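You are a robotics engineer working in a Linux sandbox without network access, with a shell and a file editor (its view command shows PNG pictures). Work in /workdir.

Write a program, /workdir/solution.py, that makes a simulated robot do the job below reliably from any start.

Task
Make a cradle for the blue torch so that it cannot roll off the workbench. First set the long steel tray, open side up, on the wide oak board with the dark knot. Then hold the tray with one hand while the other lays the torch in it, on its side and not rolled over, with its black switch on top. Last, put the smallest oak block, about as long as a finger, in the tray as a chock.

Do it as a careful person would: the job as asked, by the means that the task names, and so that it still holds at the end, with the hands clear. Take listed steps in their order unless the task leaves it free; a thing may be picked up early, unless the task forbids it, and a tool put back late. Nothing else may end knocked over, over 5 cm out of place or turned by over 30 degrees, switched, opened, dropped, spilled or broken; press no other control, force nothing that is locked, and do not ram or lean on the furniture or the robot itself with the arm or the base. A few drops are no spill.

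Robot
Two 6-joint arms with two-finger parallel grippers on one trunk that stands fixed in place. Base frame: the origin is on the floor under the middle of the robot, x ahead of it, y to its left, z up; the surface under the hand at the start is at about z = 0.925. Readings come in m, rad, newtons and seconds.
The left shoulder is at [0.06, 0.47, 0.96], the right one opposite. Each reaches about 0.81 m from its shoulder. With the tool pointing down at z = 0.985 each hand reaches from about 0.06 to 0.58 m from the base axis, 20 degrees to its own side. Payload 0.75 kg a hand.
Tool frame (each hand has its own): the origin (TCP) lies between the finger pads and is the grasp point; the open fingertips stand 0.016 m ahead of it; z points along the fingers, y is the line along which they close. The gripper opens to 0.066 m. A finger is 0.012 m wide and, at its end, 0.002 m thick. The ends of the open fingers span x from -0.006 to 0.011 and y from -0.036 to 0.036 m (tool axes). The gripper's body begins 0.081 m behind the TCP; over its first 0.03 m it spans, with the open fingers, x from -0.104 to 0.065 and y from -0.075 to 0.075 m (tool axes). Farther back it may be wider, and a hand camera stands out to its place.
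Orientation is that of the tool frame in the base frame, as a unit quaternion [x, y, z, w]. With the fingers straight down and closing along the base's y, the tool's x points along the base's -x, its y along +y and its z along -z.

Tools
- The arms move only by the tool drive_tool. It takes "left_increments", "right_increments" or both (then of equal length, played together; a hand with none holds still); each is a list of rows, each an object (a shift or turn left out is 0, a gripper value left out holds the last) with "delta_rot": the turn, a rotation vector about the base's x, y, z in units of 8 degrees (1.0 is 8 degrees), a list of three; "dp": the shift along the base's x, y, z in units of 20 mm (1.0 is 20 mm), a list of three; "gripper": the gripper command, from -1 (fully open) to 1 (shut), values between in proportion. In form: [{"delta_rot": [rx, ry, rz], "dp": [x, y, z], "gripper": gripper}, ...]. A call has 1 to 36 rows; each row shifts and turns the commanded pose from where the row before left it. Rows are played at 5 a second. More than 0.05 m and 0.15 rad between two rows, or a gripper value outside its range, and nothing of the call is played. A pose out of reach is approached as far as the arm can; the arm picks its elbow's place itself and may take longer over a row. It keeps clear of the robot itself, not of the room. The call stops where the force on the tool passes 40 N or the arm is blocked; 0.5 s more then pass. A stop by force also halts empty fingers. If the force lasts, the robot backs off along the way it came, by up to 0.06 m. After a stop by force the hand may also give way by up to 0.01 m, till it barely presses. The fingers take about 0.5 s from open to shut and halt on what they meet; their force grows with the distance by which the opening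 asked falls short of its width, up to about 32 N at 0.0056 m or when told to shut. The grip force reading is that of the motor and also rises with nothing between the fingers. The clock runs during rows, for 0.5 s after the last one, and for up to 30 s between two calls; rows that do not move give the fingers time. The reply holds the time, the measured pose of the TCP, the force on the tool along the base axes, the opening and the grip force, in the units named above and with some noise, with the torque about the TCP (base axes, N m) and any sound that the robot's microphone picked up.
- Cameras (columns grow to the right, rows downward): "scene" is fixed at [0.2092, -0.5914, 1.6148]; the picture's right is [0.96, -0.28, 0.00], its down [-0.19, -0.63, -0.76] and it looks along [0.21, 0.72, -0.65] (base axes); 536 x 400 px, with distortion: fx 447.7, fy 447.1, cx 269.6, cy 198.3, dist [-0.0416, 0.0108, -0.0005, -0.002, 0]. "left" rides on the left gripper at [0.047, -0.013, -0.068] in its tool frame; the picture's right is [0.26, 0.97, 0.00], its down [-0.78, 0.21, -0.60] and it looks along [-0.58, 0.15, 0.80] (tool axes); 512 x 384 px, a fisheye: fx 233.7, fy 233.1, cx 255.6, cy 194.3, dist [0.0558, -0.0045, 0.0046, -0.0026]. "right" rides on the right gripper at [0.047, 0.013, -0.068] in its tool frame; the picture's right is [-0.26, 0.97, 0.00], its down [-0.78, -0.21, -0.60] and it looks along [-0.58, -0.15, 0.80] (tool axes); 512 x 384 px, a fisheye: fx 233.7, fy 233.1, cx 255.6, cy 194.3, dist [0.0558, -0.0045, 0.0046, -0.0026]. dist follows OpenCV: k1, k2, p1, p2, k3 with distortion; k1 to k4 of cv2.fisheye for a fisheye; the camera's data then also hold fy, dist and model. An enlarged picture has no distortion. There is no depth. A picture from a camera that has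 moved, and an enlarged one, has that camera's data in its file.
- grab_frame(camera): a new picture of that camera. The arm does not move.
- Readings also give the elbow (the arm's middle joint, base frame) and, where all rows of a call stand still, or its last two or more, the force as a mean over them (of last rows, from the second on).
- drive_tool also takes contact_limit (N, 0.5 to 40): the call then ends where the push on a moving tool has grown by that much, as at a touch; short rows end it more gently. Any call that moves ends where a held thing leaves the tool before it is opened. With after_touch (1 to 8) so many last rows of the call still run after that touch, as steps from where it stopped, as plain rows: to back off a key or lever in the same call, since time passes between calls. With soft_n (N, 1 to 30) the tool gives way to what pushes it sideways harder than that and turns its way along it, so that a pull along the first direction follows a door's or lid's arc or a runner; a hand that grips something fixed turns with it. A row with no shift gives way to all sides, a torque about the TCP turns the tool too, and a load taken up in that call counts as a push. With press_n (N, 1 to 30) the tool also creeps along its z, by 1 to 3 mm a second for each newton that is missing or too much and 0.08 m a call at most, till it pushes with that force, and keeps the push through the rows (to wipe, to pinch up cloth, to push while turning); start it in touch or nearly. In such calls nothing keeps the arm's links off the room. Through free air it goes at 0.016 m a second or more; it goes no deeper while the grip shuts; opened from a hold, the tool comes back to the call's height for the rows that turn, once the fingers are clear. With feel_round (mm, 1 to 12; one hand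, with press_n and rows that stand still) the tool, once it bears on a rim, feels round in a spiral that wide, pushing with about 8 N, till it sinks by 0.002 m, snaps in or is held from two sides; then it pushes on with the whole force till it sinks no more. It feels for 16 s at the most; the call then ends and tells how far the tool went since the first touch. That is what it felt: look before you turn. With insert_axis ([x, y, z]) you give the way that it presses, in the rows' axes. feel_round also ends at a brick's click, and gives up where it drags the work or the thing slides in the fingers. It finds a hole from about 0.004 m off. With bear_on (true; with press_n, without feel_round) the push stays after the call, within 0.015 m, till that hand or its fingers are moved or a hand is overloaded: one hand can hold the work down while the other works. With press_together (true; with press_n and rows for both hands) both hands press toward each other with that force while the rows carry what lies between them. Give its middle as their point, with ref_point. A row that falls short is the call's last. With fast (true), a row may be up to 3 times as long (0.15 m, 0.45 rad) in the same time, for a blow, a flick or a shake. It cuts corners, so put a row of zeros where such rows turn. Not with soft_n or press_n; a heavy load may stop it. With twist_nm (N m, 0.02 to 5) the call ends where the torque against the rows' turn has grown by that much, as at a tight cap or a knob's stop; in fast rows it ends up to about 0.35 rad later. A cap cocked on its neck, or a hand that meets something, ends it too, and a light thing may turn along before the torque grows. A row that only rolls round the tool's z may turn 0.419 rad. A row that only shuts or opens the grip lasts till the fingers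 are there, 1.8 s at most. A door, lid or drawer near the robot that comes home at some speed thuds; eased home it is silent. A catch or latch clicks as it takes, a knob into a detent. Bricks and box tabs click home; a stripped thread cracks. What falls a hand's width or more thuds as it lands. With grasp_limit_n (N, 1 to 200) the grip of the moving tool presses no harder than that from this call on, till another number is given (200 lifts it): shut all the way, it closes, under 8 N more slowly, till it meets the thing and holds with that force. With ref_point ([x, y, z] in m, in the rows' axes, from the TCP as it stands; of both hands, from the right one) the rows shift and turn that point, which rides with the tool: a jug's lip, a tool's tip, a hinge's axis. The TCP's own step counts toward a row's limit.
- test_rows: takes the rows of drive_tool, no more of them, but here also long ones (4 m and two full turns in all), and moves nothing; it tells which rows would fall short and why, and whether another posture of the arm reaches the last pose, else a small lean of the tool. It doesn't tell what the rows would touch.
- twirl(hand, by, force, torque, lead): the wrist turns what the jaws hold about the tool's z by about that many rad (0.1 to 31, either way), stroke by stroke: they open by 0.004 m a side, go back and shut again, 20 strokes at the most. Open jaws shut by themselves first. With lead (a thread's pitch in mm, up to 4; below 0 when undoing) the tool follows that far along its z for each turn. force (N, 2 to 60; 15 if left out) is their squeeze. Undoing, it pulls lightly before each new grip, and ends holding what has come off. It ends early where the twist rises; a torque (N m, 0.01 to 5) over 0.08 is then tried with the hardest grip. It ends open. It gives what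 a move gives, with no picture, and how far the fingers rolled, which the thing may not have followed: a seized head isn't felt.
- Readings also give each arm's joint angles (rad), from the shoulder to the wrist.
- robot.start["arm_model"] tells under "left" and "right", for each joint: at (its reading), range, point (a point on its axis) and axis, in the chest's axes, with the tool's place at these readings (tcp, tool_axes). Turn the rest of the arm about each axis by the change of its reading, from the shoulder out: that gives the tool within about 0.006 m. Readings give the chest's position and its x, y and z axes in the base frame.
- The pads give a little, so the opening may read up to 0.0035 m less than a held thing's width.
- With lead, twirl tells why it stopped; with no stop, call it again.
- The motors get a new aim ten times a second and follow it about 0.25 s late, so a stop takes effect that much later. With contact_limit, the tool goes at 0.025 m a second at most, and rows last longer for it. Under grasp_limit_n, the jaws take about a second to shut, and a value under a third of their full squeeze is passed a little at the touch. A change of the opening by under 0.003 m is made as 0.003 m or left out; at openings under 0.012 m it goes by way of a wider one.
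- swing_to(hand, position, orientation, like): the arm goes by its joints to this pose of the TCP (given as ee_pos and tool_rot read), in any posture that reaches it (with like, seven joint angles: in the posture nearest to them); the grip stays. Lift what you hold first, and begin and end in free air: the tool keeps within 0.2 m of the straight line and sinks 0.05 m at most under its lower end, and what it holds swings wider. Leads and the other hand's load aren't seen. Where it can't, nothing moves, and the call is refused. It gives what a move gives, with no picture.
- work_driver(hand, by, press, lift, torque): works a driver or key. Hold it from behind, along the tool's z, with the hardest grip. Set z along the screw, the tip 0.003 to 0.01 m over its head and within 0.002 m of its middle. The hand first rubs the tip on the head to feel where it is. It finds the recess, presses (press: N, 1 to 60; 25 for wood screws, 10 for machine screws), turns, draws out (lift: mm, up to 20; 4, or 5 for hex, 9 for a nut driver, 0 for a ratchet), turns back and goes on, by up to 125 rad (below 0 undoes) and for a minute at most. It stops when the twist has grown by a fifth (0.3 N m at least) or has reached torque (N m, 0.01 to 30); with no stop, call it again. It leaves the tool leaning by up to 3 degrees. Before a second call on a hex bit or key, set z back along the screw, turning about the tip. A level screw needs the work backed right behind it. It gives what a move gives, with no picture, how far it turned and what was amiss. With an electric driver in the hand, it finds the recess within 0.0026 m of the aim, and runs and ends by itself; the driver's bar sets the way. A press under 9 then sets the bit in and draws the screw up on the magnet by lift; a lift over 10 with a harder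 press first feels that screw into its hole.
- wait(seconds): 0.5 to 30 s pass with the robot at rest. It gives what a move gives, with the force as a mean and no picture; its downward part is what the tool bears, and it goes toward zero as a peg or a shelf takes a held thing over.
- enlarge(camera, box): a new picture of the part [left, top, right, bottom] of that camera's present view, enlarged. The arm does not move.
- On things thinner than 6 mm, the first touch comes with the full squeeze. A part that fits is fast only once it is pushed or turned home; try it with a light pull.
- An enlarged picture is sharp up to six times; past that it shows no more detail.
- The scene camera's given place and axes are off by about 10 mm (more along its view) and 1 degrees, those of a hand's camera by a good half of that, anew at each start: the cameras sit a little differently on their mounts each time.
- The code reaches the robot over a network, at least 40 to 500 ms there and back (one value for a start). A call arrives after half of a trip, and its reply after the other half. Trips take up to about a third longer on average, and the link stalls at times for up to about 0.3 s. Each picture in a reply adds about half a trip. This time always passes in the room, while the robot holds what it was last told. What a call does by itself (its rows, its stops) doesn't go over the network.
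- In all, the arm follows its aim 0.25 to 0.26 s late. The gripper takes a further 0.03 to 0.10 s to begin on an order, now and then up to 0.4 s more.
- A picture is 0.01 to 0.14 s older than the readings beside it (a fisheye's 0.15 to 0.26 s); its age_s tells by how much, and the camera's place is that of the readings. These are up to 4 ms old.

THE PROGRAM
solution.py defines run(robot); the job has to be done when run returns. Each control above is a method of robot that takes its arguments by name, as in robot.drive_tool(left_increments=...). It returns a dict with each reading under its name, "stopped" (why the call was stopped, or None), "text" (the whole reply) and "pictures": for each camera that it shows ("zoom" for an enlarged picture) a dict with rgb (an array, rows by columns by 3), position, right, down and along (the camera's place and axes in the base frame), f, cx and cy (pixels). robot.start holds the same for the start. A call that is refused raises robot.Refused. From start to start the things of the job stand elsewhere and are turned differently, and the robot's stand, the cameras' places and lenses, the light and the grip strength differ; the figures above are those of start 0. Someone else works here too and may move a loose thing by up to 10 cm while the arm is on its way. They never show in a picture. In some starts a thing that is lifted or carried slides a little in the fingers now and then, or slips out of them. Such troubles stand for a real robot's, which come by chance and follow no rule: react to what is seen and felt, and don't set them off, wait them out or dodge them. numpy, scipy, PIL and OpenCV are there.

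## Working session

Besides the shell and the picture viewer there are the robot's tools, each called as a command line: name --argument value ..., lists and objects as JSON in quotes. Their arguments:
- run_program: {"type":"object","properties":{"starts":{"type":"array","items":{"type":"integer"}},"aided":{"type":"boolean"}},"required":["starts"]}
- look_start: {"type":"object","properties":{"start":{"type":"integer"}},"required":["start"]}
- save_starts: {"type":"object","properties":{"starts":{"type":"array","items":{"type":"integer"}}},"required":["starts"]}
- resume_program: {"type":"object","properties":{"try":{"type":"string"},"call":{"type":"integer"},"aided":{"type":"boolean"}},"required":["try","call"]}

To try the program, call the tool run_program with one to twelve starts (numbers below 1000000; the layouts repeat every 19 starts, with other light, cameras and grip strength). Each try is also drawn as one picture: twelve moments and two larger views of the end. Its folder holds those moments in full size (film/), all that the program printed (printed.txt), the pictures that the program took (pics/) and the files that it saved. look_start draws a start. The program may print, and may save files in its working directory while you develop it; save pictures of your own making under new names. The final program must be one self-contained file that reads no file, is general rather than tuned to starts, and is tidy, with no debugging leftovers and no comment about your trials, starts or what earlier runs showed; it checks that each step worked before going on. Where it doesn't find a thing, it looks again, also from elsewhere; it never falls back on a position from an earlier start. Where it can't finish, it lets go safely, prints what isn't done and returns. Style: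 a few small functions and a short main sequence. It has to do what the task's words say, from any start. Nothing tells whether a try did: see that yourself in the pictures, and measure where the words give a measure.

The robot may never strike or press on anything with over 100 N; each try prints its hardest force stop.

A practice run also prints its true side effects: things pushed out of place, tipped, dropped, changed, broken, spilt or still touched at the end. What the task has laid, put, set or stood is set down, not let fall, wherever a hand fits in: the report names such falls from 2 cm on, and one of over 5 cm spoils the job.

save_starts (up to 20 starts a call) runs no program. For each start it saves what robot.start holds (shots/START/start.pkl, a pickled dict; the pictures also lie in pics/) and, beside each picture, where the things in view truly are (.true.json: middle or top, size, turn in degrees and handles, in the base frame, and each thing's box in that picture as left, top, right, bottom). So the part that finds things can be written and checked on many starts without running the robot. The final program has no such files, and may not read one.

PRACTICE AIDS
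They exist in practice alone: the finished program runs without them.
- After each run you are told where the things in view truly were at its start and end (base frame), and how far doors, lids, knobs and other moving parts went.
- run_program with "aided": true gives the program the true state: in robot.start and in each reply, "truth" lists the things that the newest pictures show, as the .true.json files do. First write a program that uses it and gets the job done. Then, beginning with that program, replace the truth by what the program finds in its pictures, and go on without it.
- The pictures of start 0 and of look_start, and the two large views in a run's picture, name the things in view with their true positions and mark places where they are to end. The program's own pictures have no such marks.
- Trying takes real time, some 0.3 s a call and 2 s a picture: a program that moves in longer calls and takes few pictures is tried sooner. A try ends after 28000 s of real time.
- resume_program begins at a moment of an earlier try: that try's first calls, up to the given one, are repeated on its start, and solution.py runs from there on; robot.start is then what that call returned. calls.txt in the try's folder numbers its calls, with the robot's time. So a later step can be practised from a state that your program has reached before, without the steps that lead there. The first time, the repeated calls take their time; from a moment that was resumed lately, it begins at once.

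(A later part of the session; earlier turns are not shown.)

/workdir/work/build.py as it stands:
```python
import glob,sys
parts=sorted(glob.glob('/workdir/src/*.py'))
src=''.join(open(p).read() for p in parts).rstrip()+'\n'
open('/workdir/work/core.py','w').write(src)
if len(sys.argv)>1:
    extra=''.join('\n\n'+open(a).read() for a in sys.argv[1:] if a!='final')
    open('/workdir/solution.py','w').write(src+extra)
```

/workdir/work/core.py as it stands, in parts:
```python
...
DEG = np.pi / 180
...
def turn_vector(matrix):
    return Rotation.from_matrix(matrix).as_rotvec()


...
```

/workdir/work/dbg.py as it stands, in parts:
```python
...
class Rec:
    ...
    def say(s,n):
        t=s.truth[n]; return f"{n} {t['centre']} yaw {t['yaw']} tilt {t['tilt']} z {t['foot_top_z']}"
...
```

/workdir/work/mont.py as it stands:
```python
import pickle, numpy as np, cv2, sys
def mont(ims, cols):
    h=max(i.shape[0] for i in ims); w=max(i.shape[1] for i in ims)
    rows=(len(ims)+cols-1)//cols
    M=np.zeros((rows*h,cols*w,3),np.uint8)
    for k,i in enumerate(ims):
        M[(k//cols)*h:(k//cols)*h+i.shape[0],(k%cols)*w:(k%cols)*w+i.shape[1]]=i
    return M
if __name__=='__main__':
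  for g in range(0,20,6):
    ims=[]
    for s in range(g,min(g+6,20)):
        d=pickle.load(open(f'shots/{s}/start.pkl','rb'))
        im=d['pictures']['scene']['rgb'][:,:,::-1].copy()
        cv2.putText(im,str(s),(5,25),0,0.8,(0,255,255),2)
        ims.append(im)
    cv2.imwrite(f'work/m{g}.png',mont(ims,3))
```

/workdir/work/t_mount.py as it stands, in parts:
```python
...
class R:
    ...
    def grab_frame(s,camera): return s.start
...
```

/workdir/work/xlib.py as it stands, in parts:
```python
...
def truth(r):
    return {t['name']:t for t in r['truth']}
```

resume_program --try "019_start66" --call 23 --aided true

```text
start 66: the program ran to its end; ended at 76 s after 15 calls; force stops 0; side effects: magnet tray is still touched; picture: runs/025_start66/film.png
truly, at the start (base frame, m): magnetic parts tray middle [0.521, 0.198, 0.937], turned -90.0 degrees; thick oak sample middle [0.483, 0.025, 0.944], turned -80.0 degrees; torch middle [0.404, -0.284, 0.947], turned -9.0 degrees; magnet tray top [0.521, 0.198, 0.929], turned -90.0 degrees; oak scrap middle [0.563, -0.186, 0.935], turned -108.0 degrees; box of wood screws middle [0.465, 0.526, 0.951], turned -90.0 degrees; long oak offcut middle [0.592, 0.683, 0.944], turned -104.0 degrees; orbital sander middle [0.586, 0.441, 0.995], turned 50.0 degrees
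truly, at the end (base frame, m): magnetic parts tray middle [0.522, 0.201, 0.962], turned -89.0 degrees; thick oak sample middle [0.483, 0.025, 0.944], turned -80.0 degrees; torch middle [0.404, -0.284, 0.947], turned -9.0 degrees; magnet tray top [0.522, 0.201, 0.954], turned -89.0 degrees; oak scrap middle [0.563, -0.186, 0.935], turned -108.0 degrees; orbital sander middle [0.586, 0.441, 0.995], turned 50.0 degrees; box of wood screws middle [0.465, 0.526, 0.951], turned -90.0 degrees; wood router middle [0.744, 0.114, 1.039], turned -70.0 degrees; safety goggles middle [0.875, 0.503, 0.962], turned -120.0 degrees; long oak offcut middle [0.592, 0.683, 0.944], turned -104.0 degrees; coiled cable middle [0.81, -0.089, 0.932], turned -60.0 degrees
0 [-0.2  0.   0.3] [ 0.   0.1  0.  -0.3 -0.1  0.5  0.1] 0.0024 [-9.4, 1.3, -7.8] [0.03, -0.71, 0.29] [0.521, 0.198, 0.937] yaw -90.0 tilt 0 z [0.925, 0.949]
1 [-0.9  0.1  0.5] [ 0.2  0.2  0.  -0.6 -0.8  1.   1. ] 0.0024 [-8.5, -0.3, -15.1] [-0.11, -0.74, 0.25] [0.521, 0.198, 0.937] yaw -90.0 tilt 0 z [0.925, 0.949]
2 [-2.1  0.3  0.6] [ 0.3  0.5  0.  -1.4 -1.4  2.5  1.7] 0.0024 [-13.1, 1.6, -22.3] [-0.19, -0.67, 0.23] [0.52, 0.199, 0.937] yaw -90.0 tilt 0 z [0.925, 0.949]
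3 [-2.1  1.   5.4] [ 0.1  0.6  0.  -2.7 -1.8  4.5  2.3] 0.0024 [-3.3, -0.2, -12.0] [0.0, -0.33, 0.12] [0.52, 0.2, 0.941] yaw -90.0 tilt 1 z [0.928, 0.955]
4 [-2.   1.3 10. ] [ 0.1  0.6  0.  -3.6 -2.1  5.7  2.8] 0.0024 [-1.1, 0.2, -12.7] [-0.05, -0.35, 0.12] [0.521, 0.2, 0.946] yaw -89.0 tilt 1 z [0.932, 0.96]
5 [-1.3  1.3 18.4] [ 0.1  0.2  0.  -4.8 -2.4  7.2  3.5] 0.0024 [-0.5, -0.3, -13.2] [-0.04, -0.35, 0.11] [0.521, 0.201, 0.954] yaw -89.0 tilt 1 z [0.94, 0.968]
6 [-0.6  1.2 26.5] [ 0.1 -0.1  0.  -5.9 -2.7  8.5  4. ] 0.0024 [-0.1, -0.4, -13.9] [-0.03, -0.3, 0.09] [0.522, 0.201, 0.962] yaw -89.0 tilt 1 z [0.948, 0.976]
```

```bash
cd /workdir; grep -m1 "clasp tray" runs/019_start7[3457]/trace.txt runs/019_start68/trace.txt; grep -m1 "clasp torch" runs/019_start7[34567]/trace.txt;  cd work; python3 - <<'E'
import cv2,glob
from mont import mont
fs=sorted(glob.glob('/workdir/runs/024_start71/pics/*zoom*.png')); print(len(fs))
cv2.imwrite('s.png',mont([cv2.resize(cv2.imread(f),None,fx=.6,fy=.6) for f in fs[:8]],4))
E
```

```text
runs/019_start73/trace.txt:[23] l clasp tray 0.0026 rel [-1.  59.6 24.2] x-1 hd0 p15 r-20
runs/019_start74/trace.txt:[22] l clasp tray 0.0024 rel [ 0.  60.8 23.4] x0 hd-0 p15 r-20
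runs/019_start75/trace.txt:[23] l clasp tray 0.0024 rel [ 0.  60.4 23.1] x0 hd-0 p15 r-20
runs/019_start77/trace.txt:[24] l clasp tray 0.0026 rel [ 0.1 59.6 23.4] x0 hd-0 p15 r-20
runs/019_start68/trace.txt:[24] l clasp tray 0.0026 rel [-0.1 60.4 23.7] x-0 hd-0 p15 r-20
runs/019_start73/trace.txt:[62] r clasp torch 0.0275 rel [ 5.  -0.8 26.3] x5 hd-0 p25 r7
runs/019_start74/trace.txt:[58] r clasp torch 0.0286 rel [-16.4   0.8  20.9] x-16 hd-0 p45 r-1
runs/019_start75/trace.txt:[48] r clasp torch 0.0275 rel [ 3.9 -1.  23.6] x4 hd-0 p45 r-1
runs/019_start76/trace.txt:[47] r clasp torch 0.0279 rel [ 5.2 -1.9 25. ] x5 hd-0 p25 r10
runs/019_start77/trace.txt:[48] r clasp torch 0.0285 rel [ 5.4  0.4 23.2] x5 hd-0 p45 r-0
7
```

View /workdir/work/s.png

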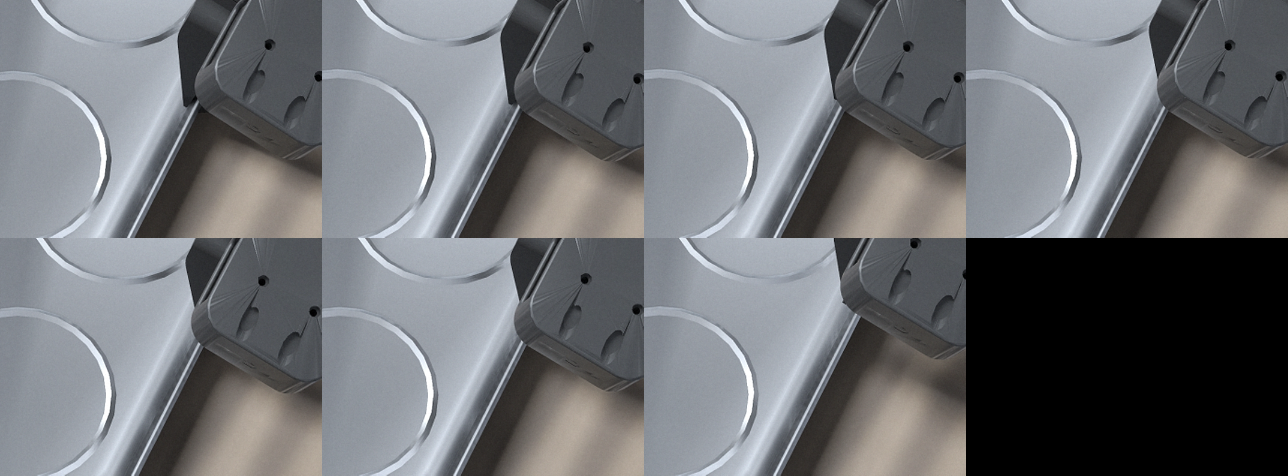

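```bash
cd /workdir; cat > work/e_lift.py <<'E'
def run(robot):
    rb=Rec(robot)
    j0=np.array(robot.start['left_joint angles']); p0=np.array(robot.start['left_ee_pos']); R0=Rotation.from_quat(robot.start['left_tool_rot']).as_matrix()
    for k,(dy,dz,rx) in enumerate(STEPS_):
        r=rb.drive_tool(left_increments=[{'dp':[0,dy/20,dz/20],'delta_rot':[rx/8,0,0]},{}])
        rb.grab_frame(camera='left')
        print(k,(r['left_ee_pos']-p0)*1000,turn_vector(Rotation.from_quat(r['left_tool_rot']).as_matrix()@R0.T)/DEG,r['left_opening'],r['left_ft_force'],r['left_wrist_torque'],rb.say('tray')[5:])
STEPS_=[(-3,5,3)]*7
E
python3 work/build.py work/dbg.py work/e_lift.py
```

```text
(no output)
```

resume_program --try "019_start67" --call 23 --aided true

```text
start 67: the program ran to its end; ended at 72 s after 14 calls; force stops 0; side effects: none; picture: runs/026_start67/film.png
truly, at the start (base frame, m): magnetic parts tray middle [0.521, 0.248, 0.937], turned -90.0 degrees; thick oak sample middle [0.506, 0.058, 0.944], turned -15.0 degrees; torch middle [0.363, -0.261, 0.947], turned 45.0 degrees; magnet tray top [0.521, 0.248, 0.929], turned -90.0 degrees; oak scrap middle [0.593, -0.268, 0.935], turned 138.0 degrees; box of wood screws middle [0.465, 0.576, 0.951], turned -90.0 degrees; orbital sander middle [0.586, 0.491, 0.995], turned 50.0 degrees; long oak offcut middle [0.592, 0.733, 0.944], turned -104.0 degrees
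truly, at the end (base frame, m): magnetic parts tray middle [0.521, 0.248, 0.937], turned -90.0 degrees; thick oak sample middle [0.506, 0.058, 0.944], turned -15.0 degrees; torch middle [0.363, -0.261, 0.947], turned 45.0 degrees; magnet tray top [0.521, 0.248, 0.929], turned -90.0 degrees; oak scrap middle [0.593, -0.268, 0.935], turned 138.0 degrees; orbital sander middle [0.586, 0.491, 0.995], turned 50.0 degrees; wood router middle [0.744, 0.164, 1.039], turned -70.0 degrees; box of wood screws middle [0.465, 0.576, 0.951], turned -90.0 degrees; coiled cable middle [0.81, -0.039, 0.932], turned -60.0 degrees; wide router bit middle [0.946, 0.271, 0.934], turned -90.0 degrees; safety goggles middle [0.875, 0.553, 0.962], turned -120.0 degrees; narrow router bit middle [0.956, 0.34, 0.931], turned -90.0 degrees; long oak offcut middle [0.592, 0.733, 0.944], turned -104.0 degrees
0 [ 0.2 -0.9  1.2] [ 2.8 -0.3  0.1] 0.0026 [-8.6, 4.6, -4.8] [-0.33, -0.59, 0.15] [0.521, 0.248, 0.937] yaw -90.0 tilt 0 z [0.925, 0.949]
1 [ 0.7 -1.7  2.6] [5.9 0.2 0.4] 0.003 [-7.3, 5.2, -10.0] [-0.46, -0.68, 0.13] [0.521, 0.248, 0.937] yaw -90.0 tilt 0 z [0.925, 0.949]
2 [ 1.  -2.7  3.6] [8.9 0.8 0.5] 0.0037 [-6.8, 6.7, -12.6] [-0.48, -0.63, 0.11] [0.521, 0.248, 0.937] yaw -90.0 tilt 0 z [0.925, 0.949]
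3 [ 0.3 -3.1  5.7] [12.3  1.2  1. ] 0.0044 [-9.6, 10.3, -14.3] [-0.49, -0.61, 0.15] [0.521, 0.248, 0.937] yaw -90.0 tilt 0 z [0.925, 0.949]
4 [-0.4 -3.6  8.7] [15.9  1.6  0.8] 0.0052 [-13.0, 12.9, -16.1] [-0.49, -0.59, -0.01] [0.521, 0.248, 0.937] yaw -90.0 tilt 0 z [0.925, 0.949]
5 [-0.5 -3.9 13.4] [19.4  2.2  0.7] 0.0048 [-13.2, 13.1, -12.1] [-0.33, -0.42, -0.07] [0.521, 0.248, 0.937] yaw -90.0 tilt 0 z [0.925, 0.949]
   STOP 13 stopped in row 2 (left hand): the held thing left the tool; the commanded pose is now the measured one
6 [ -2.4 -19.4  25.8] [21.1  0.9 -0.4] 0.0 [7.4, -3.7, 4.4] [0.15, 0.42, 0.12] [0.521, 0.248, 0.937] yaw -90.0 tilt 0 z [0.925, 0.949]
```

```bash
cd /workdir; cat > work/e_lift2.py <<'E'
def run(robot):
    rb=Rec(robot); S='right'
    p0=np.array(robot.start[S+'_ee_pos']); R0=Rotation.from_quat(robot.start[S+'_tool_rot']).as_matrix()
    for k in range(8):
        r=rb.drive_tool(**{S+'_increments':[{'dp':[0,0,.4]},{}]})
        rb.grab_frame(camera=S)
        print(k,(r[S+'_ee_pos']-p0)*1000,turn_vector(Rotation.from_quat(r[S+'_tool_rot']).as_matrix()@R0.T)/DEG,r[S+'_opening'],r[S+'_finger_force'],r[S+'_ft_force'],r[S+'_wrist_torque'],rb.say('torch')[5:])
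E
python3 work/build.py work/dbg.py work/e_lift2.py
```

```text
(no output)
```

resume_program --try "019_start76" --call 47 --aided true

```text
start 76: the program ran to its end; ended at 115 s after 16 calls; force stops 0; side effects: chest torch is still touched; picture: runs/027_start76/film.png
truly, at the start (base frame, m): magnetic parts tray middle [0.521, 0.148, 0.937], turned -90.0 degrees; thick oak sample middle [0.477, -0.034, 0.944], turned -94.0 degrees; torch middle [0.374, -0.212, 0.947], turned -150.0 degrees; magnet tray top [0.521, 0.148, 0.929], turned -90.0 degrees; oak scrap middle [0.556, -0.22, 0.935], turned -77.0 degrees; box of wood screws middle [0.465, 0.476, 0.951], turned -90.0 degrees; long oak offcut middle [0.593, 0.633, 0.944], turned -104.0 degrees; orbital sander middle [0.586, 0.391, 0.995], turned 50.0 degrees
truly, at the end (base frame, m): magnetic parts tray middle [0.464, -0.028, 0.975], turned -39.0 degrees; thick oak sample middle [0.477, -0.034, 0.944], turned -94.0 degrees; torch middle [0.374, -0.214, 0.981], turned -152.0 degrees; magnet tray top [0.464, -0.028, 0.967], turned -39.0 degrees; oak scrap middle [0.556, -0.22, 0.935], turned -77.0 degrees; wood router middle [0.744, 0.064, 1.039], turned -70.0 degrees; orbital sander middle [0.586, 0.391, 0.995], turned 50.0 degrees
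0 [-2.1 -1.8  2.4] [-0.6  0.6 -0.1] 0.0279 29.9 [-13.0, -13.6, -5.3] [0.23, -0.3, 0.02]  [0.372, -0.213, 0.949] yaw -150.0 tilt 1 z [0.926, 0.973]
1 [-1.6 -1.4  8. ] [-0.8  0.8 -0.1] 0.0278 30.0 [-12.4, -11.8, -6.8] [0.24, -0.32, 0.01]  [0.372, -0.213, 0.955] yaw -150.0 tilt 1 z [0.931, 0.979]
2 [-2.  -1.5 13.9] [-1.1  1.1 -0.2] 0.0281 29.9 [-8.5, -8.6, -6.4] [0.24, -0.24, 0.0]  [0.373, -0.216, 0.948] yaw -152.0 tilt 11 z [0.921, 0.974]
3 [-2.3 -1.5 19.6] [-1.4  1.4 -0.1] 0.028 30.1 [-7.6, -8.3, -8.3] [0.26, -0.27, 0.01]  [0.373, -0.216, 0.954] yaw -152.0 tilt 11 z [0.927, 0.981]
4 [-1.8 -0.9 26.7] [-1.4  1.5 -0.2] 0.028 30.2 [-5.5, -4.9, -7.6] [0.27, -0.23, -0.03]  [0.373, -0.215, 0.961] yaw -152.0 tilt 11 z [0.934, 0.988]
5 [-1.7 -0.4 33.9] [-1.6  1.7 -0.1] 0.028 30.1 [-4.3, -3.8, -8.2] [0.17, -0.15, -0.04]  [0.373, -0.215, 0.968] yaw -152.0 tilt 11 z [0.94, 0.995]
6 [-0.9  0.1 40.6] [-1.6  1.6 -0.2] 0.028 29.7 [-4.8, -4.0, -9.9] [0.25, -0.32, -0.02]  [0.374, -0.214, 0.975] yaw -152.0 tilt 11 z [0.947, 1.002]
7 [-1.1  0.2 47.1] [-1.6  1.7 -0.3] 0.028 30.4 [-3.7, -4.4, -9.6] [0.27, -0.27, -0.02]  [0.374, -0.214, 0.981] yaw -152.0 tilt 11 z [0.954, 1.009]
```

resume_program --try "019_start75" --call 48 --aided true

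```text
start 75: the program ran to its end; ended at 101 s after 16 calls; force stops 0; side effects: chest torch is still touched; picture: runs/028_start75/film.png
truly, at the start (base frame, m): magnetic parts tray middle [0.521, 0.248, 0.937], turned -90.0 degrees; thick oak sample middle [0.478, 0.049, 0.944], turned -102.0 degrees; torch middle [0.421, -0.226, 0.947], turned 3.0 degrees; magnet tray top [0.521, 0.248, 0.929], turned -90.0 degrees; oak scrap middle [0.594, -0.112, 0.935], turned 114.0 degrees; box of wood screws middle [0.465, 0.576, 0.951], turned -90.0 degrees; long oak offcut middle [0.592, 0.733, 0.944], turned -104.0 degrees; orbital sander middle [0.586, 0.491, 0.995], turned 50.0 degrees
truly, at the end (base frame, m): magnetic parts tray middle [0.477, 0.049, 0.975], turned -50.0 degrees; thick oak sample middle [0.478, 0.049, 0.944], turned -102.0 degrees; torch middle [0.422, -0.23, 0.991], turned 2.0 degrees; magnet tray top [0.477, 0.049, 0.967], turned -50.0 degrees; oak scrap middle [0.594, -0.112, 0.935], turned 114.0 degrees; wood router middle [0.744, 0.164, 1.039], turned -70.0 degrees; orbital sander middle [0.586, 0.491, 0.995], turned 50.0 degrees; coiled cable middle [0.81, -0.039, 0.932], turned -60.0 degrees; pencil middle [0.872, -0.241, 0.929], turned -90.0 degrees
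0 [-1.  -0.8 -0.3] [-0.8  0.4  0.5] 0.0273 34.0 [0.4, -1.0, -2.5] [0.29, -0.25, 0.39]  [0.421, -0.229, 0.947] yaw 3.0 tilt 0 z [0.925, 0.969]
1 [-2.6 -2.  -0.5] [-1.3  1.3  0. ] 0.0273 32.6 [0.3, -0.3, -9.0] [0.31, -0.2, 0.34]  [0.419, -0.23, 0.948] yaw 3.0 tilt 1 z [0.924, 0.971]
2 [-3.9 -3.3  0.8] [-1.8  2.  -0.1] 0.0273 33.5 [-0.3, -1.2, -11.7] [0.25, -0.15, 0.29]  [0.419, -0.231, 0.949] yaw 2.0 tilt 2 z [0.925, 0.973]
3 [-2.9 -2.2  9.6] [-1.8  2.  -0.1] 0.0273 32.8 [0.3, -1.4, -12.6] [0.26, -0.15, 0.32]  [0.42, -0.23, 0.958] yaw 2.0 tilt 1 z [0.934, 0.982]
4 [-2.7 -2.2 17.2] [-1.8  2.  -0.1] 0.0273 32.5 [0.3, -1.4, -12.7] [0.25, -0.12, 0.3]  [0.42, -0.231, 0.966] yaw 2.0 tilt 1 z [0.942, 0.99]
5 [-2.8 -2.5 25.1] [-1.9  2.  -0.2] 0.0273 32.7 [-0.5, -2.5, -11.7] [0.23, -0.17, 0.3]  [0.42, -0.231, 0.974] yaw 2.0 tilt 1 z [0.95, 0.998]
6 [-2.2 -1.6 32.8] [-1.8  2.  -0.1] 0.0273 33.4 [0.2, -1.3, -11.9] [0.22, -0.2, 0.29]  [0.421, -0.23, 0.982] yaw 2.0 tilt 1 z [0.959, 1.006]
7 [-2.1 -1.4 40.8] [-1.8  2.  -0.1] 0.0273 32.7 [-0.1, -1.5, -12.7] [0.25, -0.16, 0.32]  [0.421, -0.23, 0.99] yaw 2.0 tilt 1 z [0.967, 1.014]
```

```bash
cd /workdir; cat > work/e_lift.py <<'E'
def run(robot):
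    rb=Rec(robot); r=robot.start
    for rows in PRE: r=rb.drive_tool(left_increments=rows)
    p0=np.array(r['left_ee_pos']); R0=Rotation.from_quat(r['left_tool_rot']).as_matrix(); print(p0*1000,r['left_opening'])
    for k,(dx,dy,dz,rx,rz) in enumerate(STEPS_):
        r=rb.drive_tool(left_increments=[{'dp':[dx/20,dy/20,dz/20],'delta_rot':[rx/8,0,rz/8]},{}])
        rb.grab_frame(camera='left'); t=rb.truth['tray']
        print(k,(r['left_ee_pos']-p0)*1000,turn_vector(Rotation.from_quat(r['left_tool_rot']).as_matrix()@R0.T)/DEG,r['left_opening'],r['left_ft_force'],r['left_wrist_torque'],t['centre'],t['yaw'],t['tilt'])
PRE=[]
STEPS_=[(0,8,0,0,0)]*4+[(0,-8,0,0,0)]*4+[(0,0,8,0,0)]*6
E
python3 work/build.py work/dbg.py work/e_lift.py
```

```text
(no output)
```

resume_program --try "019_start66" --call 23 --aided true

```text
start 66: the program ran to its end; ended at 89 s after 28 calls; force stops 0; side effects: magnet tray is still touched; picture: runs/029_start66/film.png
truly, at the start (base frame, m): magnetic parts tray middle [0.521, 0.198, 0.937], turned -90.0 degrees; thick oak sample middle [0.483, 0.025, 0.944], turned -80.0 degrees; torch middle [0.404, -0.284, 0.947], turned -9.0 degrees; magnet tray top [0.521, 0.198, 0.929], turned -90.0 degrees; oak scrap middle [0.563, -0.186, 0.935], turned -108.0 degrees; box of wood screws middle [0.465, 0.526, 0.951], turned -90.0 degrees; long oak offcut middle [0.592, 0.683, 0.944], turned -104.0 degrees; orbital sander middle [0.586, 0.441, 0.995], turned 50.0 degrees
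truly, at the end (base frame, m): magnetic parts tray middle [0.521, 0.202, 0.957], turned -89.0 degrees; thick oak sample middle [0.483, 0.025, 0.944], turned -80.0 degrees; torch middle [0.404, -0.284, 0.947], turned -9.0 degrees; magnet tray top [0.521, 0.202, 0.949], turned -89.0 degrees; oak scrap middle [0.563, -0.186, 0.935], turned -108.0 degrees; orbital sander middle [0.586, 0.441, 0.995], turned 50.0 degrees; box of wood screws middle [0.465, 0.526, 0.951], turned -90.0 degrees; wood router middle [0.744, 0.114, 1.039], turned -70.0 degrees; safety goggles middle [0.875, 0.503, 0.962], turned -120.0 degrees; long oak offcut middle [0.592, 0.683, 0.944], turned -104.0 degrees; coiled cable middle [0.81, -0.089, 0.932], turned -60.0 degrees
[517.9 262.8 953.6] 0.0024
0 [0.3 0.3 0. ] [-0.7 -0.1 -0.3] 0.0024 [14.5, -8.3, 12.0] [0.47, 0.54, -0.15] [0.521, 0.198, 0.937] -90.0 0
1 [0.2 0.5 0.1] [-1.2 -0.4 -0.4] 0.0024 [21.0, -16.3, 9.6] [0.42, 0.33, -0.02] [0.521, 0.198, 0.937] -90.0 0
2 [0.1 2.2 0.1] [-1.7 -0.5 -0.7] 0.0028 [19.8, -21.2, 6.7] [0.28, -0.27, 0.21] [0.521, 0.2, 0.937] -90.0 0
3 [-1.1  6.8  0. ] [-1.8 -0.4 -0.8] 0.0028 [17.2, -21.0, 6.5] [0.23, -0.55, 0.33] [0.519, 0.205, 0.937] -90.0 0
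4 [-1.5  8.8  0.2] [-1.7 -0.2 -0.4] 0.0028 [3.5, -10.9, 3.4] [-0.06, -0.01, 0.12] [0.519, 0.206, 0.937] -90.0 0
5 [-1.7  8.5  0.1] [-1.  -0.2 -0.1] 0.0024 [-5.0, -3.4, 3.5] [0.09, 0.25, 0.04] [0.519, 0.206, 0.937] -90.0 0
6 [-1.8  8.2 -0.2] [-0.3 -0.2  0.1] 0.0024 [-10.7, 3.1, 3.7] [0.14, 0.21, 0.01] [0.519, 0.206, 0.937] -90.0 0
7 [-1.8  7.9 -0.4] [ 0.5 -0.1  0.3] 0.0024 [-23.3, 12.2, 3.7] [0.05, -0.24, 0.11] [0.519, 0.206, 0.937] -90.0 0
8 [-2.1  7.3  0. ] [0.8 0.5 0.2] 0.0024 [-20.4, 9.7, -4.5] [-0.06, -0.53, 0.18] [0.519, 0.206, 0.937] -90.0 0
9 [-2.3  7.2  0.2] [1.1 1.  0.2] 0.0024 [-17.4, 7.8, -12.9] [-0.12, -0.57, 0.18] [0.519, 0.206, 0.937] -90.0 0
10 [-2.1  3.8  5.2] [1.  1.6 0.1] 0.0024 [-9.1, 3.4, -10.5] [0.08, -0.34, 0.1] [0.52, 0.203, 0.942] -90.0 0
11 [-1.9  3.  10.3] [ 1.1  2.  -0. ] 0.0024 [-7.9, 3.4, -11.2] [0.01, -0.33, 0.13] [0.52, 0.202, 0.947] -90.0 1
12 [-1.5  2.9 15.8] [1.2 2.3 0. ] 0.0024 [-4.1, 3.3, -10.8] [-0.02, -0.34, 0.11] [0.521, 0.202, 0.952] -90.0 1
13 [-1.3  2.8 20.7] [ 1.1  2.6 -0. ] 0.0024 [-2.4, 1.0, -12.0] [-0.05, -0.38, 0.13] [0.521, 0.202, 0.957] -89.0 1
```

```bash
cd /workdir && ls && wc -l src/* && cat work/e_lift.py && cat work/build.py
```

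```text
pics
runs
shots
solution.py
src
start0
work
  192 src/10_geometry.py
  181 src/20_vision.py
  175 src/30_arm.py
  249 src/40_hand.py
  148 src/50_plan.py
  164 src/60_job.py
 1109 total
def run(robot):
    rb=Rec(robot); r=robot.start
    for rows in PRE: r=rb.drive_tool(left_increments=rows)
    p0=np.array(r['left_ee_pos']); R0=Rotation.from_quat(r['left_tool_rot']).as_matrix(); print(p0*1000,r['left_opening'])
    for k,(dx,dy,dz,rx,rz) in enumerate(STEPS_):
        r=rb.drive_tool(left_increments=[{'dp':[dx/20,dy/20,dz/20],'delta_rot':[rx/8,0,rz/8]},{}])
        rb.grab_frame(camera='left'); t=rb.truth['tray']
        print(k,(r['left_ee_pos']-p0)*1000,turn_vector(Rotation.from_quat(r['left_tool_rot']).as_matrix()@R0.T)/DEG,r['left_opening'],r['left_ft_force'],r['left_wrist_torque'],t['centre'],t['yaw'],t['tilt'])
PRE=[]
STEPS_=[(0,8,0,0,0)]*4+[(0,-8,0,0,0)]*4+[(0,0,8,0,0)]*6
import glob,sys
parts=sorted(glob.glob('/workdir/src/*.py'))
src=''.join(open(p).read() for p in parts).rstrip()+'\n'
open('/workdir/work/core.py','w').write(src)
if len(sys.argv)>1:
    extra=''.join('\n\n'+open(a).read() for a in sys.argv[1:] if a!='final')
    open('/workdir/solution.py','w').write(src+extra)
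```

```bash
cd /workdir && cat src/60_job.py
```

```text
# ---------------------------------------------------------------- the job

def torch_roll(right, picture):
    """How far the torch is rolled; if no side shows the switch, it is underneath."""
    for swing in (0.9, -0.9, None):
        roll = switch_roll(right.view(TORCH, picture), right.places[TORCH])
        if roll is not None or swing is None:
            return np.pi if roll is None else roll
        right.move(right.vantage(raised(right.places[TORCH], TORCH.level), 30, swing))
        picture = right.picture()
        right.track(TORCH, picture)


def rearrange(right, thing, roll=0.0):
    """Put a thing down on the bench so that it is easier to take: nearer, along the arm and less rolled."""
    grip, after = plan_regrip(right, thing, roll)
    goal = handy_pose(right, thing, after)
    right.take(thing, grip, after)
    height = right.places[thing][2, 3] + 0.05
    right.lift(height)
    right.carry(levelled(goal, height))
    right.follow_load(right.picture())
    right.set_down(goal, 0.016)


def bring_over_tray(right, goal):
    """Lift the load over the tray's rim and bring it in lengthwise; returns a picture from there."""
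    right.lift(goal[2, 3] + 0.05)
    if apart(right.places[right.load], goal) > 0.1:
        right.carry(raised(goal, 0.05) @ frame((-0.08, 0, 0)))
    right.carry(raised(goal, 0.04), tolerance=0.008)
    picture = right.picture()
    right.follow_load(picture)
    return picture


def set_tray(left, right):
    left.spot(TRAY)
    right.places[TRAY] = right.shared(left.places[TRAY])
    right.spot(BOARD, 25)
    left.places[BOARD] = left.shared(right.places[BOARD])
    grip, level, goal = plan_tray(left, right)
    left.take(TRAY, grip, level)
    left.lift(BOARD_Z + 0.03)
    left.carry(raised(goal, 0.03))
    picture = right.picture()
    if not right.find_aslant(TRAY, picture, [right.shared(left.places[TRAY])]):
        raise Trouble("the tray does not hang as it should")
    left.held = inverse(left.pose) @ left.shared(right.places[TRAY])
    if not right.still_sees(BOARD, picture):
        raise Trouble("the board is not where it was")
    left.set_down(goal, 0.025)


def lay_torch(left, right):
    for _ in range(6):
        roll = torch_roll(right, right.spot(TORCH))
        cost, spot, grip, hold = plan_torch(left, right, roll)
        if cost < UNFIT and right.places[TORCH][2, 3] == BENCH_Z:
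            break
        rearrange(right, TORCH, roll)
    else:
        raise Trouble("the torch cannot be taken upright")
    right.take(TORCH, rolled(roll) @ grip, grip)
    left.reach_for(TRAY, hold)
    left.clasp(TRAY, 6)
    if apart(right.shared(left.places[TRAY]), right.places[TRAY]) > 0.015:
        right.places[TRAY] = right.shared(left.places[TRAY])
    goal = right.places[TRAY] @ spot
    bring_over_tray(right, goal)
    right.set_down(goal, 0.014)
    left.let_go(0.025)
    left.park()


def put_block(left, right):
    for _ in range(3):
        right.spot(BLOCK)
        cost, grip, there = plan_block(right)
        if cost < UNFIT:
            break
        if lies_over(right.places[BLOCK], right.places[TRAY], 0.1, 0.052):
            return    # it has fallen in, too near the torch for the fingers
        rearrange(right, BLOCK)
    else:
        raise Trouble("the block is out of reach")
    right.take(BLOCK, grip, there)
    picture = bring_over_tray(right, chock_pose(right))
    if not right.still_sees(TRAY, picture):
        raise Trouble("the tray is not where it was")
    right.set_down(chock_pose(right), 0.008)


def tray_is_set(right, picture):
    board = right.places[BOARD]
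    return (right.find(TRAY, picture, flat(*board[:2, 3], BOARD_Z, 0.7), 0.06, np.pi / 2)
            and lies_over(right.places[TRAY], board, 0.055, 0.04) and right.still_sees(BOARD, picture))


def lies_in_tray(right, picture, thing):
    tray = right.places[TRAY]
    return right.find(thing, picture, tray, 0.06, thing.period / 2) and right.places[thing][2, 3] == tray[2, 3] + FLOOR


def torch_is_laid(right, picture):
    roll = switch_roll(right.view(TORCH, picture), right.places[TORCH]) if lies_in_tray(right, picture, TORCH) else None
    return roll is not None and abs(roll) < 15 * DEG


def block_is_in(right, picture):
    return lies_in_tray(right, picture, BLOCK)


ATTEMPTS = 15
STEPS = [(set_tray, tray_is_set, "the tray is not on the board"),
         (lay_torch, torch_is_laid, "the torch does not lie in the tray with its switch on top"),
         (put_block, block_is_in, "the block is not in the tray")]


def steps_that_hold(right, count):
    """How many of the first steps are seen to hold, from over the board."""
    done = 0
    for swing in (0, 0.5, -0.5):
        if done < count:
            right.move(right.vantage(raised(right.places[BOARD], 0.05), 25, swing))
            picture = right.picture()
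        while done < count and STEPS[done][1](right, picture):
            done += 1
    return done


def try_next_step(left, right, done):
    """Try the first step that is not done; tells how many steps hold afterwards."""
    try:
        STEPS[done][0](left, right)
        return steps_that_hold(right, done + 1)
    except Trouble as trouble:
        print(f"Trying again: {trouble}.")
        right.put_back()
        left.put_back()
        return steps_that_hold(right, done)


def run(robot):
    scene = robot.start["pictures"]["scene"]
    places = {thing: scene_places(scene, thing, 1)[0] for thing in (BOARD, TRAY, TORCH, BLOCK)}
    left, right = Hand(robot, "left", places), Hand(robot, "right", places)
    left.other, right.other = right, left
    done = 0
    try:
        left.get_bearings()
        left.spot(TRAY)
        right.get_bearings()
        for _ in range(ATTEMPTS):
            if done < len(STEPS):
                done = try_next_step(left, right, done)
    except (Trouble, robot.Refused) as trouble:
        print(f"Giving up: {trouble}.")
        left.put_back()
    right.put_back()
    for _, _, lack in STEPS[done:]:
        print(f"Not done: {lack}.")
```

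```bash
cd /workdir && cat src/40_hand.py
```

```text
# ---------------------------------------------------------------- eye and hand together

# How far a fit may slide, turn, rise and tilt from its guess.
UNKNOWN_ARM = 0.02, 0.1, 0.012, 0.06
KNOWN_ARM = 0.006, 0.05, 0.004, 0.004
ASLANT = 0.006, 0.05, 0.008, 0.1
IN_THE_SCENE = 0.01, 0.1, 0.015, 0.012
ON_ITS_MOUNT = 0.01, 0.006, 0.01, 0.006
# How far the fingers open to take each thing, and between which openings they are when they hold it.
OPENING = {TRAY: 0.028, TORCH: 0.048, BLOCK: 0.048}
THICKNESS = {TRAY: (0.001, 0.008), TORCH: (0.024, 0.036), BLOCK: (0.015, 0.042)}


def scene_places(picture, thing, count):
    """The likeliest poses of a thing on the bench, by the scene camera."""
    view = View(picture)
    found = search(view, thing, flat(0.52, 0, BENCH_Z, 0), (0.3, 0.52), thing.period / 2, count)
    return [Fit(view, thing, pose, IN_THE_SCENE, view.eye, (3, 2, 2)).pose for _, pose in found]


def leaning_poses(thing, pose):
    """Ways in which a thing near a pose may lean on the board or on the tray."""
    heights = {BOARD: (), TRAY: (0.02,)}.get(thing, (0.025, 0.055))
    tilts = [(0, -0.25), (0, 0.25)] + ([(0, 0)] if thing is TORCH else [(-0.3, 0), (0.3, 0)])
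    return [levelled(pose, BENCH_Z + height) @ frame(rotation=turn(*tilt)) for height in heights for tilt in tilts]


def lies_over(pose, place, half_length, half_width):
    x, y, _ = apply(inverse(place), pose[:3, 3])
    return abs(x) < half_length and abs(y) < half_width


class Hand(Arm):
    """An arm with its camera, and its own idea of where the things are."""

    def __init__(self, robot, side, places):
        super().__init__(robot, side)
        self.places, self.mount = dict(places), np.eye(4)
        self.landmark = places[BOARD]                   # the board as first seen, to compare notes with the other hand
        self.load = self.held = self.taken_at = None    # the thing it carries, its pose in the hand, the hand's pose then

    def shared(self, pose):
        """A pose as the other hand has it, in this hand's terms."""
        return frame((self.landmark - self.other.landmark)[:3, 3]) @ pose

    def solids(self, pose):
        jaws = fingers(self.opening, FINGER_STEM) + fingers(self.opening, FINGER_ROOT)
        return [(pose, solid) for solid in jaws + BODY]

    def things(self, *but):
        return [(pose, solid) for thing, pose in self.places.items() if thing not in but for solid in thing.solids]

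    def picture(self):
        return self.robot.grab_frame(camera=self.side)["pictures"][self.side]

    def view(self, thing, picture):
        """A view in which to find a thing; the open tray hides only the board."""
        covers = self.things(thing) if thing is BOARD else self.things(thing, TRAY, BOARD)
        covers += self.solids(self.pose)[:4] + self.other.solids(self.shared(self.other.pose))
        return View(picture, self.pose @ self.mount @ inverse(self.reading), covers)

    def calibrate_camera(self):
        """Find how the camera truly sits, from the open fingers against several backgrounds."""
        ends = Thing("fingers", "dark", 0, fingers(WIDE, FINGER_END))
        shifts = corners((-0.006, 0, 0.006), (-0.006, 0, 0.006), np.linspace(-0.02, 0.02, 5))
        lightest = self.robot.start["pictures"][self.side]["rgb"]
        for swing in (0, 0.5, -0.5):
            self.move(self.vantage(raised(self.places[BOARD], BOARD.level), 25, swing))
            picture = self.picture()
            lightest = np.maximum(lightest, picture["rgb"])
            view = View({**picture, "rgb": lightest})
            guesses = [frame(view.pose[:3, :3] @ shift) @ self.reading for shift in shifts]
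            fits = [Fit(view, ends, guess, ON_ITS_MOUNT, view.eye, (30, 20, 10, 5, 3)) for guess in guesses]
            fit = best_fit([(fit.matched, fit) for fit in fits])
            self.mount = inverse(fit.skew @ fit.pose) @ self.reading
            if fit.matched > 0.55:
                return

    def get_bearings(self):
        """Learn the errors of the camera and of the arm's readings, by looking at the board."""
        in_scene = self.places[BOARD]
        self.calibrate_camera()
        for _ in range(2):
            self.spot(BOARD, 25, UNKNOWN_ARM)
            seen = inverse(self.pose) @ self.places[BOARD]
            twist = wrap(yaw_of(in_scene) - yaw_of(self.places[BOARD]), np.pi)
            if abs(twist) < 15 * DEG:
                self.learn(about(self.pose[:3, 3], turn(z=twist)))
                self.places[BOARD] = levelled(self.pose @ seen, BENCH_Z)
        self.landmark = self.places[BOARD]

    def vantage(self, place, lean, swing=0.0):
        """An easy pose from which the camera sees all round a place."""
        heading = self.bearing(place) + swing
        poses = [hand_at(place[:3, 3], heading, pitch * DEG) @ frame((0.05, 0, -0.19)) for pitch in range(lean, 45, 5)]
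        return next((pose for pose in poses if self.effort(pose) < 0.7), poses[-1])

    def level_under(self, thing, pose):
        """The height of what would bear a thing at a pose."""
        if thing in (TORCH, BLOCK) and lies_over(pose, self.places[TRAY], 0.1, 0.052):
            return self.places[TRAY][2, 3] + FLOOR
        return BOARD_Z if thing is not BOARD and lies_over(pose, self.places[BOARD], 0.1, 0.07) else BENCH_Z

    def find(self, thing, picture, guess, spread, yaw_spread, slack=KNOWN_ARM):
        """Find a thing that lies flat around a guess, note its place, and learn from it how the hand stands."""
        view, rated = self.view(thing, picture), []
        around = corners(*[np.linspace(-spread, spread, 9)] * 2, [0])
        for level in {self.level_under(thing, frame(step) @ guess) for step in around}:
            for look in (ON_WOOD if level in (BENCH_Z, BOARD_Z) else ON_STEEL)[thing]:
                fits = sure_fits(view, look, levelled(guess, level), spread, yaw_spread, slack, self.pose[:3, 3])
                rated += [(merit, fit) for merit, fit in fits if self.level_under(thing, fit.pose) == level]
        if rated:
            fit = best_fit(rated)
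            seen = inverse(self.pose) @ fit.skew @ fit.pose
            self.learn(inverse(fit.skew))
            self.places[thing] = levelled(self.pose @ seen, fit.pose[2, 3])
        return bool(rated)

    def find_aslant(self, thing, picture, guesses, spread=0.025, yaw_spread=0.2):
        """Find a thing that hangs in the air or leans on something around some guesses, and note its place."""
        view, looks = self.view(thing, picture), [thing, ON_STEEL[BLOCK][0]] if thing is BLOCK else [thing]
        rated = [pair for look in looks for guess in guesses
                 for pair in sure_fits(view, look, guess, spread, yaw_spread, ASLANT)]
        if rated:
            fit = best_fit(rated)
            self.places[thing] = fit.skew @ fit.pose
        return bool(rated)

    def track(self, thing, picture=None):
        """Look again at a thing that should be where it was; tells how far off it lies."""
        before, picture = self.places[thing], picture or self.picture()
        if not (is_level(before) and self.find(thing, picture, before, 0.025, 0.15)
                or before[2, 3] != BENCH_Z and self.find_aslant(thing, picture, [before])):
            raise Trouble(f"the {thing.name} is not where it was")
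        return apart(before, self.places[thing])

    def still_sees(self, thing, picture):
        """Whether a thing still lies where it did, though little of it may show."""
        fit = Fit(self.view(thing, picture), thing, self.places[thing], KNOWN_ARM, self.pose[:3, 3])
        return fit.support > 0.55 and apart(fit.pose, self.places[thing]) < 0.012

    def outlooks(self, thing):
        """Where to look for a thing and from which side: its last place, the scene camera's hints, all over."""
        for swing in (0, 0.7, -0.7):
            yield self.places[thing], swing
        self.park()
        for pose in scene_places(self.robot.grab_frame(camera="scene")["pictures"]["scene"], thing, 3):
            yield pose, 0
        for x, y in itertools.product((0.4, 0.58), (0.0, 0.18, 0.36)):
            yield flat(x, np.copysign(y, self.shoulder[1]), BENCH_Z, 0), 0

    def spot(self, thing, lean=10, slack=KNOWN_ARM):
        """Look for a thing from above until it is found; returns the picture that shows it."""
        for guess, swing in self.outlooks(thing):
            self.move(self.vantage(raised(guess, thing.level), lean, swing))
            picture = self.picture()
            if (self.find(thing, picture, guess, 0.15, thing.period / 2, slack)
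                    or self.find_aslant(thing, picture, leaning_poses(thing, guess), 0.15, thing.period / 2)):
                return picture
        raise Trouble(f"the {thing.name} is nowhere to be seen")

    def follow_load(self, picture):
        """Allow for a slide of the load in the fingers."""
        guess = self.pose @ self.held
        if self.find_aslant(self.load, picture, [guess]):
            seen = self.places[self.load][:3, 3]
            if np.linalg.norm(seen - guess[:3, 3]) > 0.005:
                self.held = inverse(self.pose) @ frame(seen, guess[:3, :3])

    def play(self, rows, **options):
        """Play rows, and check that the load stays in the fingers."""
        super().play(rows, **options)
        thing = self.load
        if thing:
            self.places[thing] = self.pose @ self.held
            if self.opening < THICKNESS[thing][0]:
                self.load, self.places[thing] = None, levelled(self.places[thing], BENCH_Z)
                raise Trouble(f"the {thing.name} slipped out of the fingers")

    def reach_for(self, thing, grip):
        """Bring the open fingers to a grip on a thing, steering by the camera on the way down."""
        self.move(raised(self.places[thing] @ grip, 0.11))
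        self.set_jaws(OPENING[thing])
        self.track(thing)
        for _ in range(4):
            self.move(raised(self.places[thing] @ grip, 0.06), 0.008)
            if self.track(thing) < 0.004:
                return self.sink(self.places[thing] @ grip)
        raise Trouble(f"the {thing.name} keeps moving")

    def clasp(self, thing, force=200):
        """Shut the fingers, and check that what they hold is as thick as expected."""
        self.set_jaws(0, force)
        least, most = THICKNESS[thing]
        if not least < self.opening < most:
            raise Trouble(f"the {self.side} hand missed the {thing.name}")

    def take(self, thing, grip, counted_as):
        """Take hold of a thing by a grip. From then on the grip counts as another, which turns the thing."""
        self.reach_for(thing, grip)
        self.clasp(thing)
        self.load, self.taken_at = thing, self.pose
        self.places[thing] = self.places[thing] @ grip @ inverse(counted_as)
        self.held = inverse(self.pose) @ self.places[thing]

    def lift(self, height):
        """Raise the load to a height, drawing it out first if it lies under the tray's overhang."""
        place, tray = self.places[self.load], self.places[TRAY]
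        x, y, _ = np.abs(apply(inverse(tray), self.load.outline(place, place[:3, 3] + UP)[0])).T
        if place[2, 3] < tray[2, 3] - 0.025 and np.any((x < 0.115) & (y < 0.065)):
            self.carry(raised(frame(0.05 * unit((place - tray)[:3, 3] * [1, 1, 0])) @ place, 0.008))
        self.move(raised(self.pose, height - self.places[self.load][2, 3]), step=0.015)

    def carry(self, pose, tolerance=0.015):
        self.move(pose @ inverse(self.held), tolerance, 0.015)

    def set_down(self, pose, gap):
        """Lower the load to a pose until it rests, and let go of it."""
        self.sink(raised(pose, -0.002) @ inverse(self.held), 0.01)
        self.let_go(gap)

    def let_go(self, gap):
        """Open the fingers by a gap and draw them up."""
        if self.load:
            place = self.places[self.load]
            self.places[self.load], self.load = levelled(place, self.level_under(self.load, place)), None
        self.set_jaws(self.opening + gap)
        self.move(raised(self.pose, max(BENCH_Z + 0.13 - self.pose[2, 3], 0)), step=0.01)

    def put_back(self):
        """Return the load to where it was taken from, and withdraw."""
        if self.load:
            with contextlib.suppress(Trouble):
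                height = max(self.pose[2, 3], self.taken_at[2, 3]) + 0.03
                for pose in (self.pose, self.taken_at):
                    self.move(raised(pose, height - pose[2, 3]))
                self.sink(self.taken_at)
        with contextlib.suppress(Trouble):
            self.let_go(0.016)
            self.park()

    def park(self):
        """Rise clear of the things and draw back toward the shoulder."""
        self.move(raised(self.pose, max(BENCH_Z + 0.17 - self.pose[2, 3], 0)))
        inward = -np.sign(self.shoulder[1])
        self.move(hand_at(self.shoulder + [0.25, 0.15 * inward, 0.17], 0.5 * inward))
        self.set_jaws(WIDE)
```

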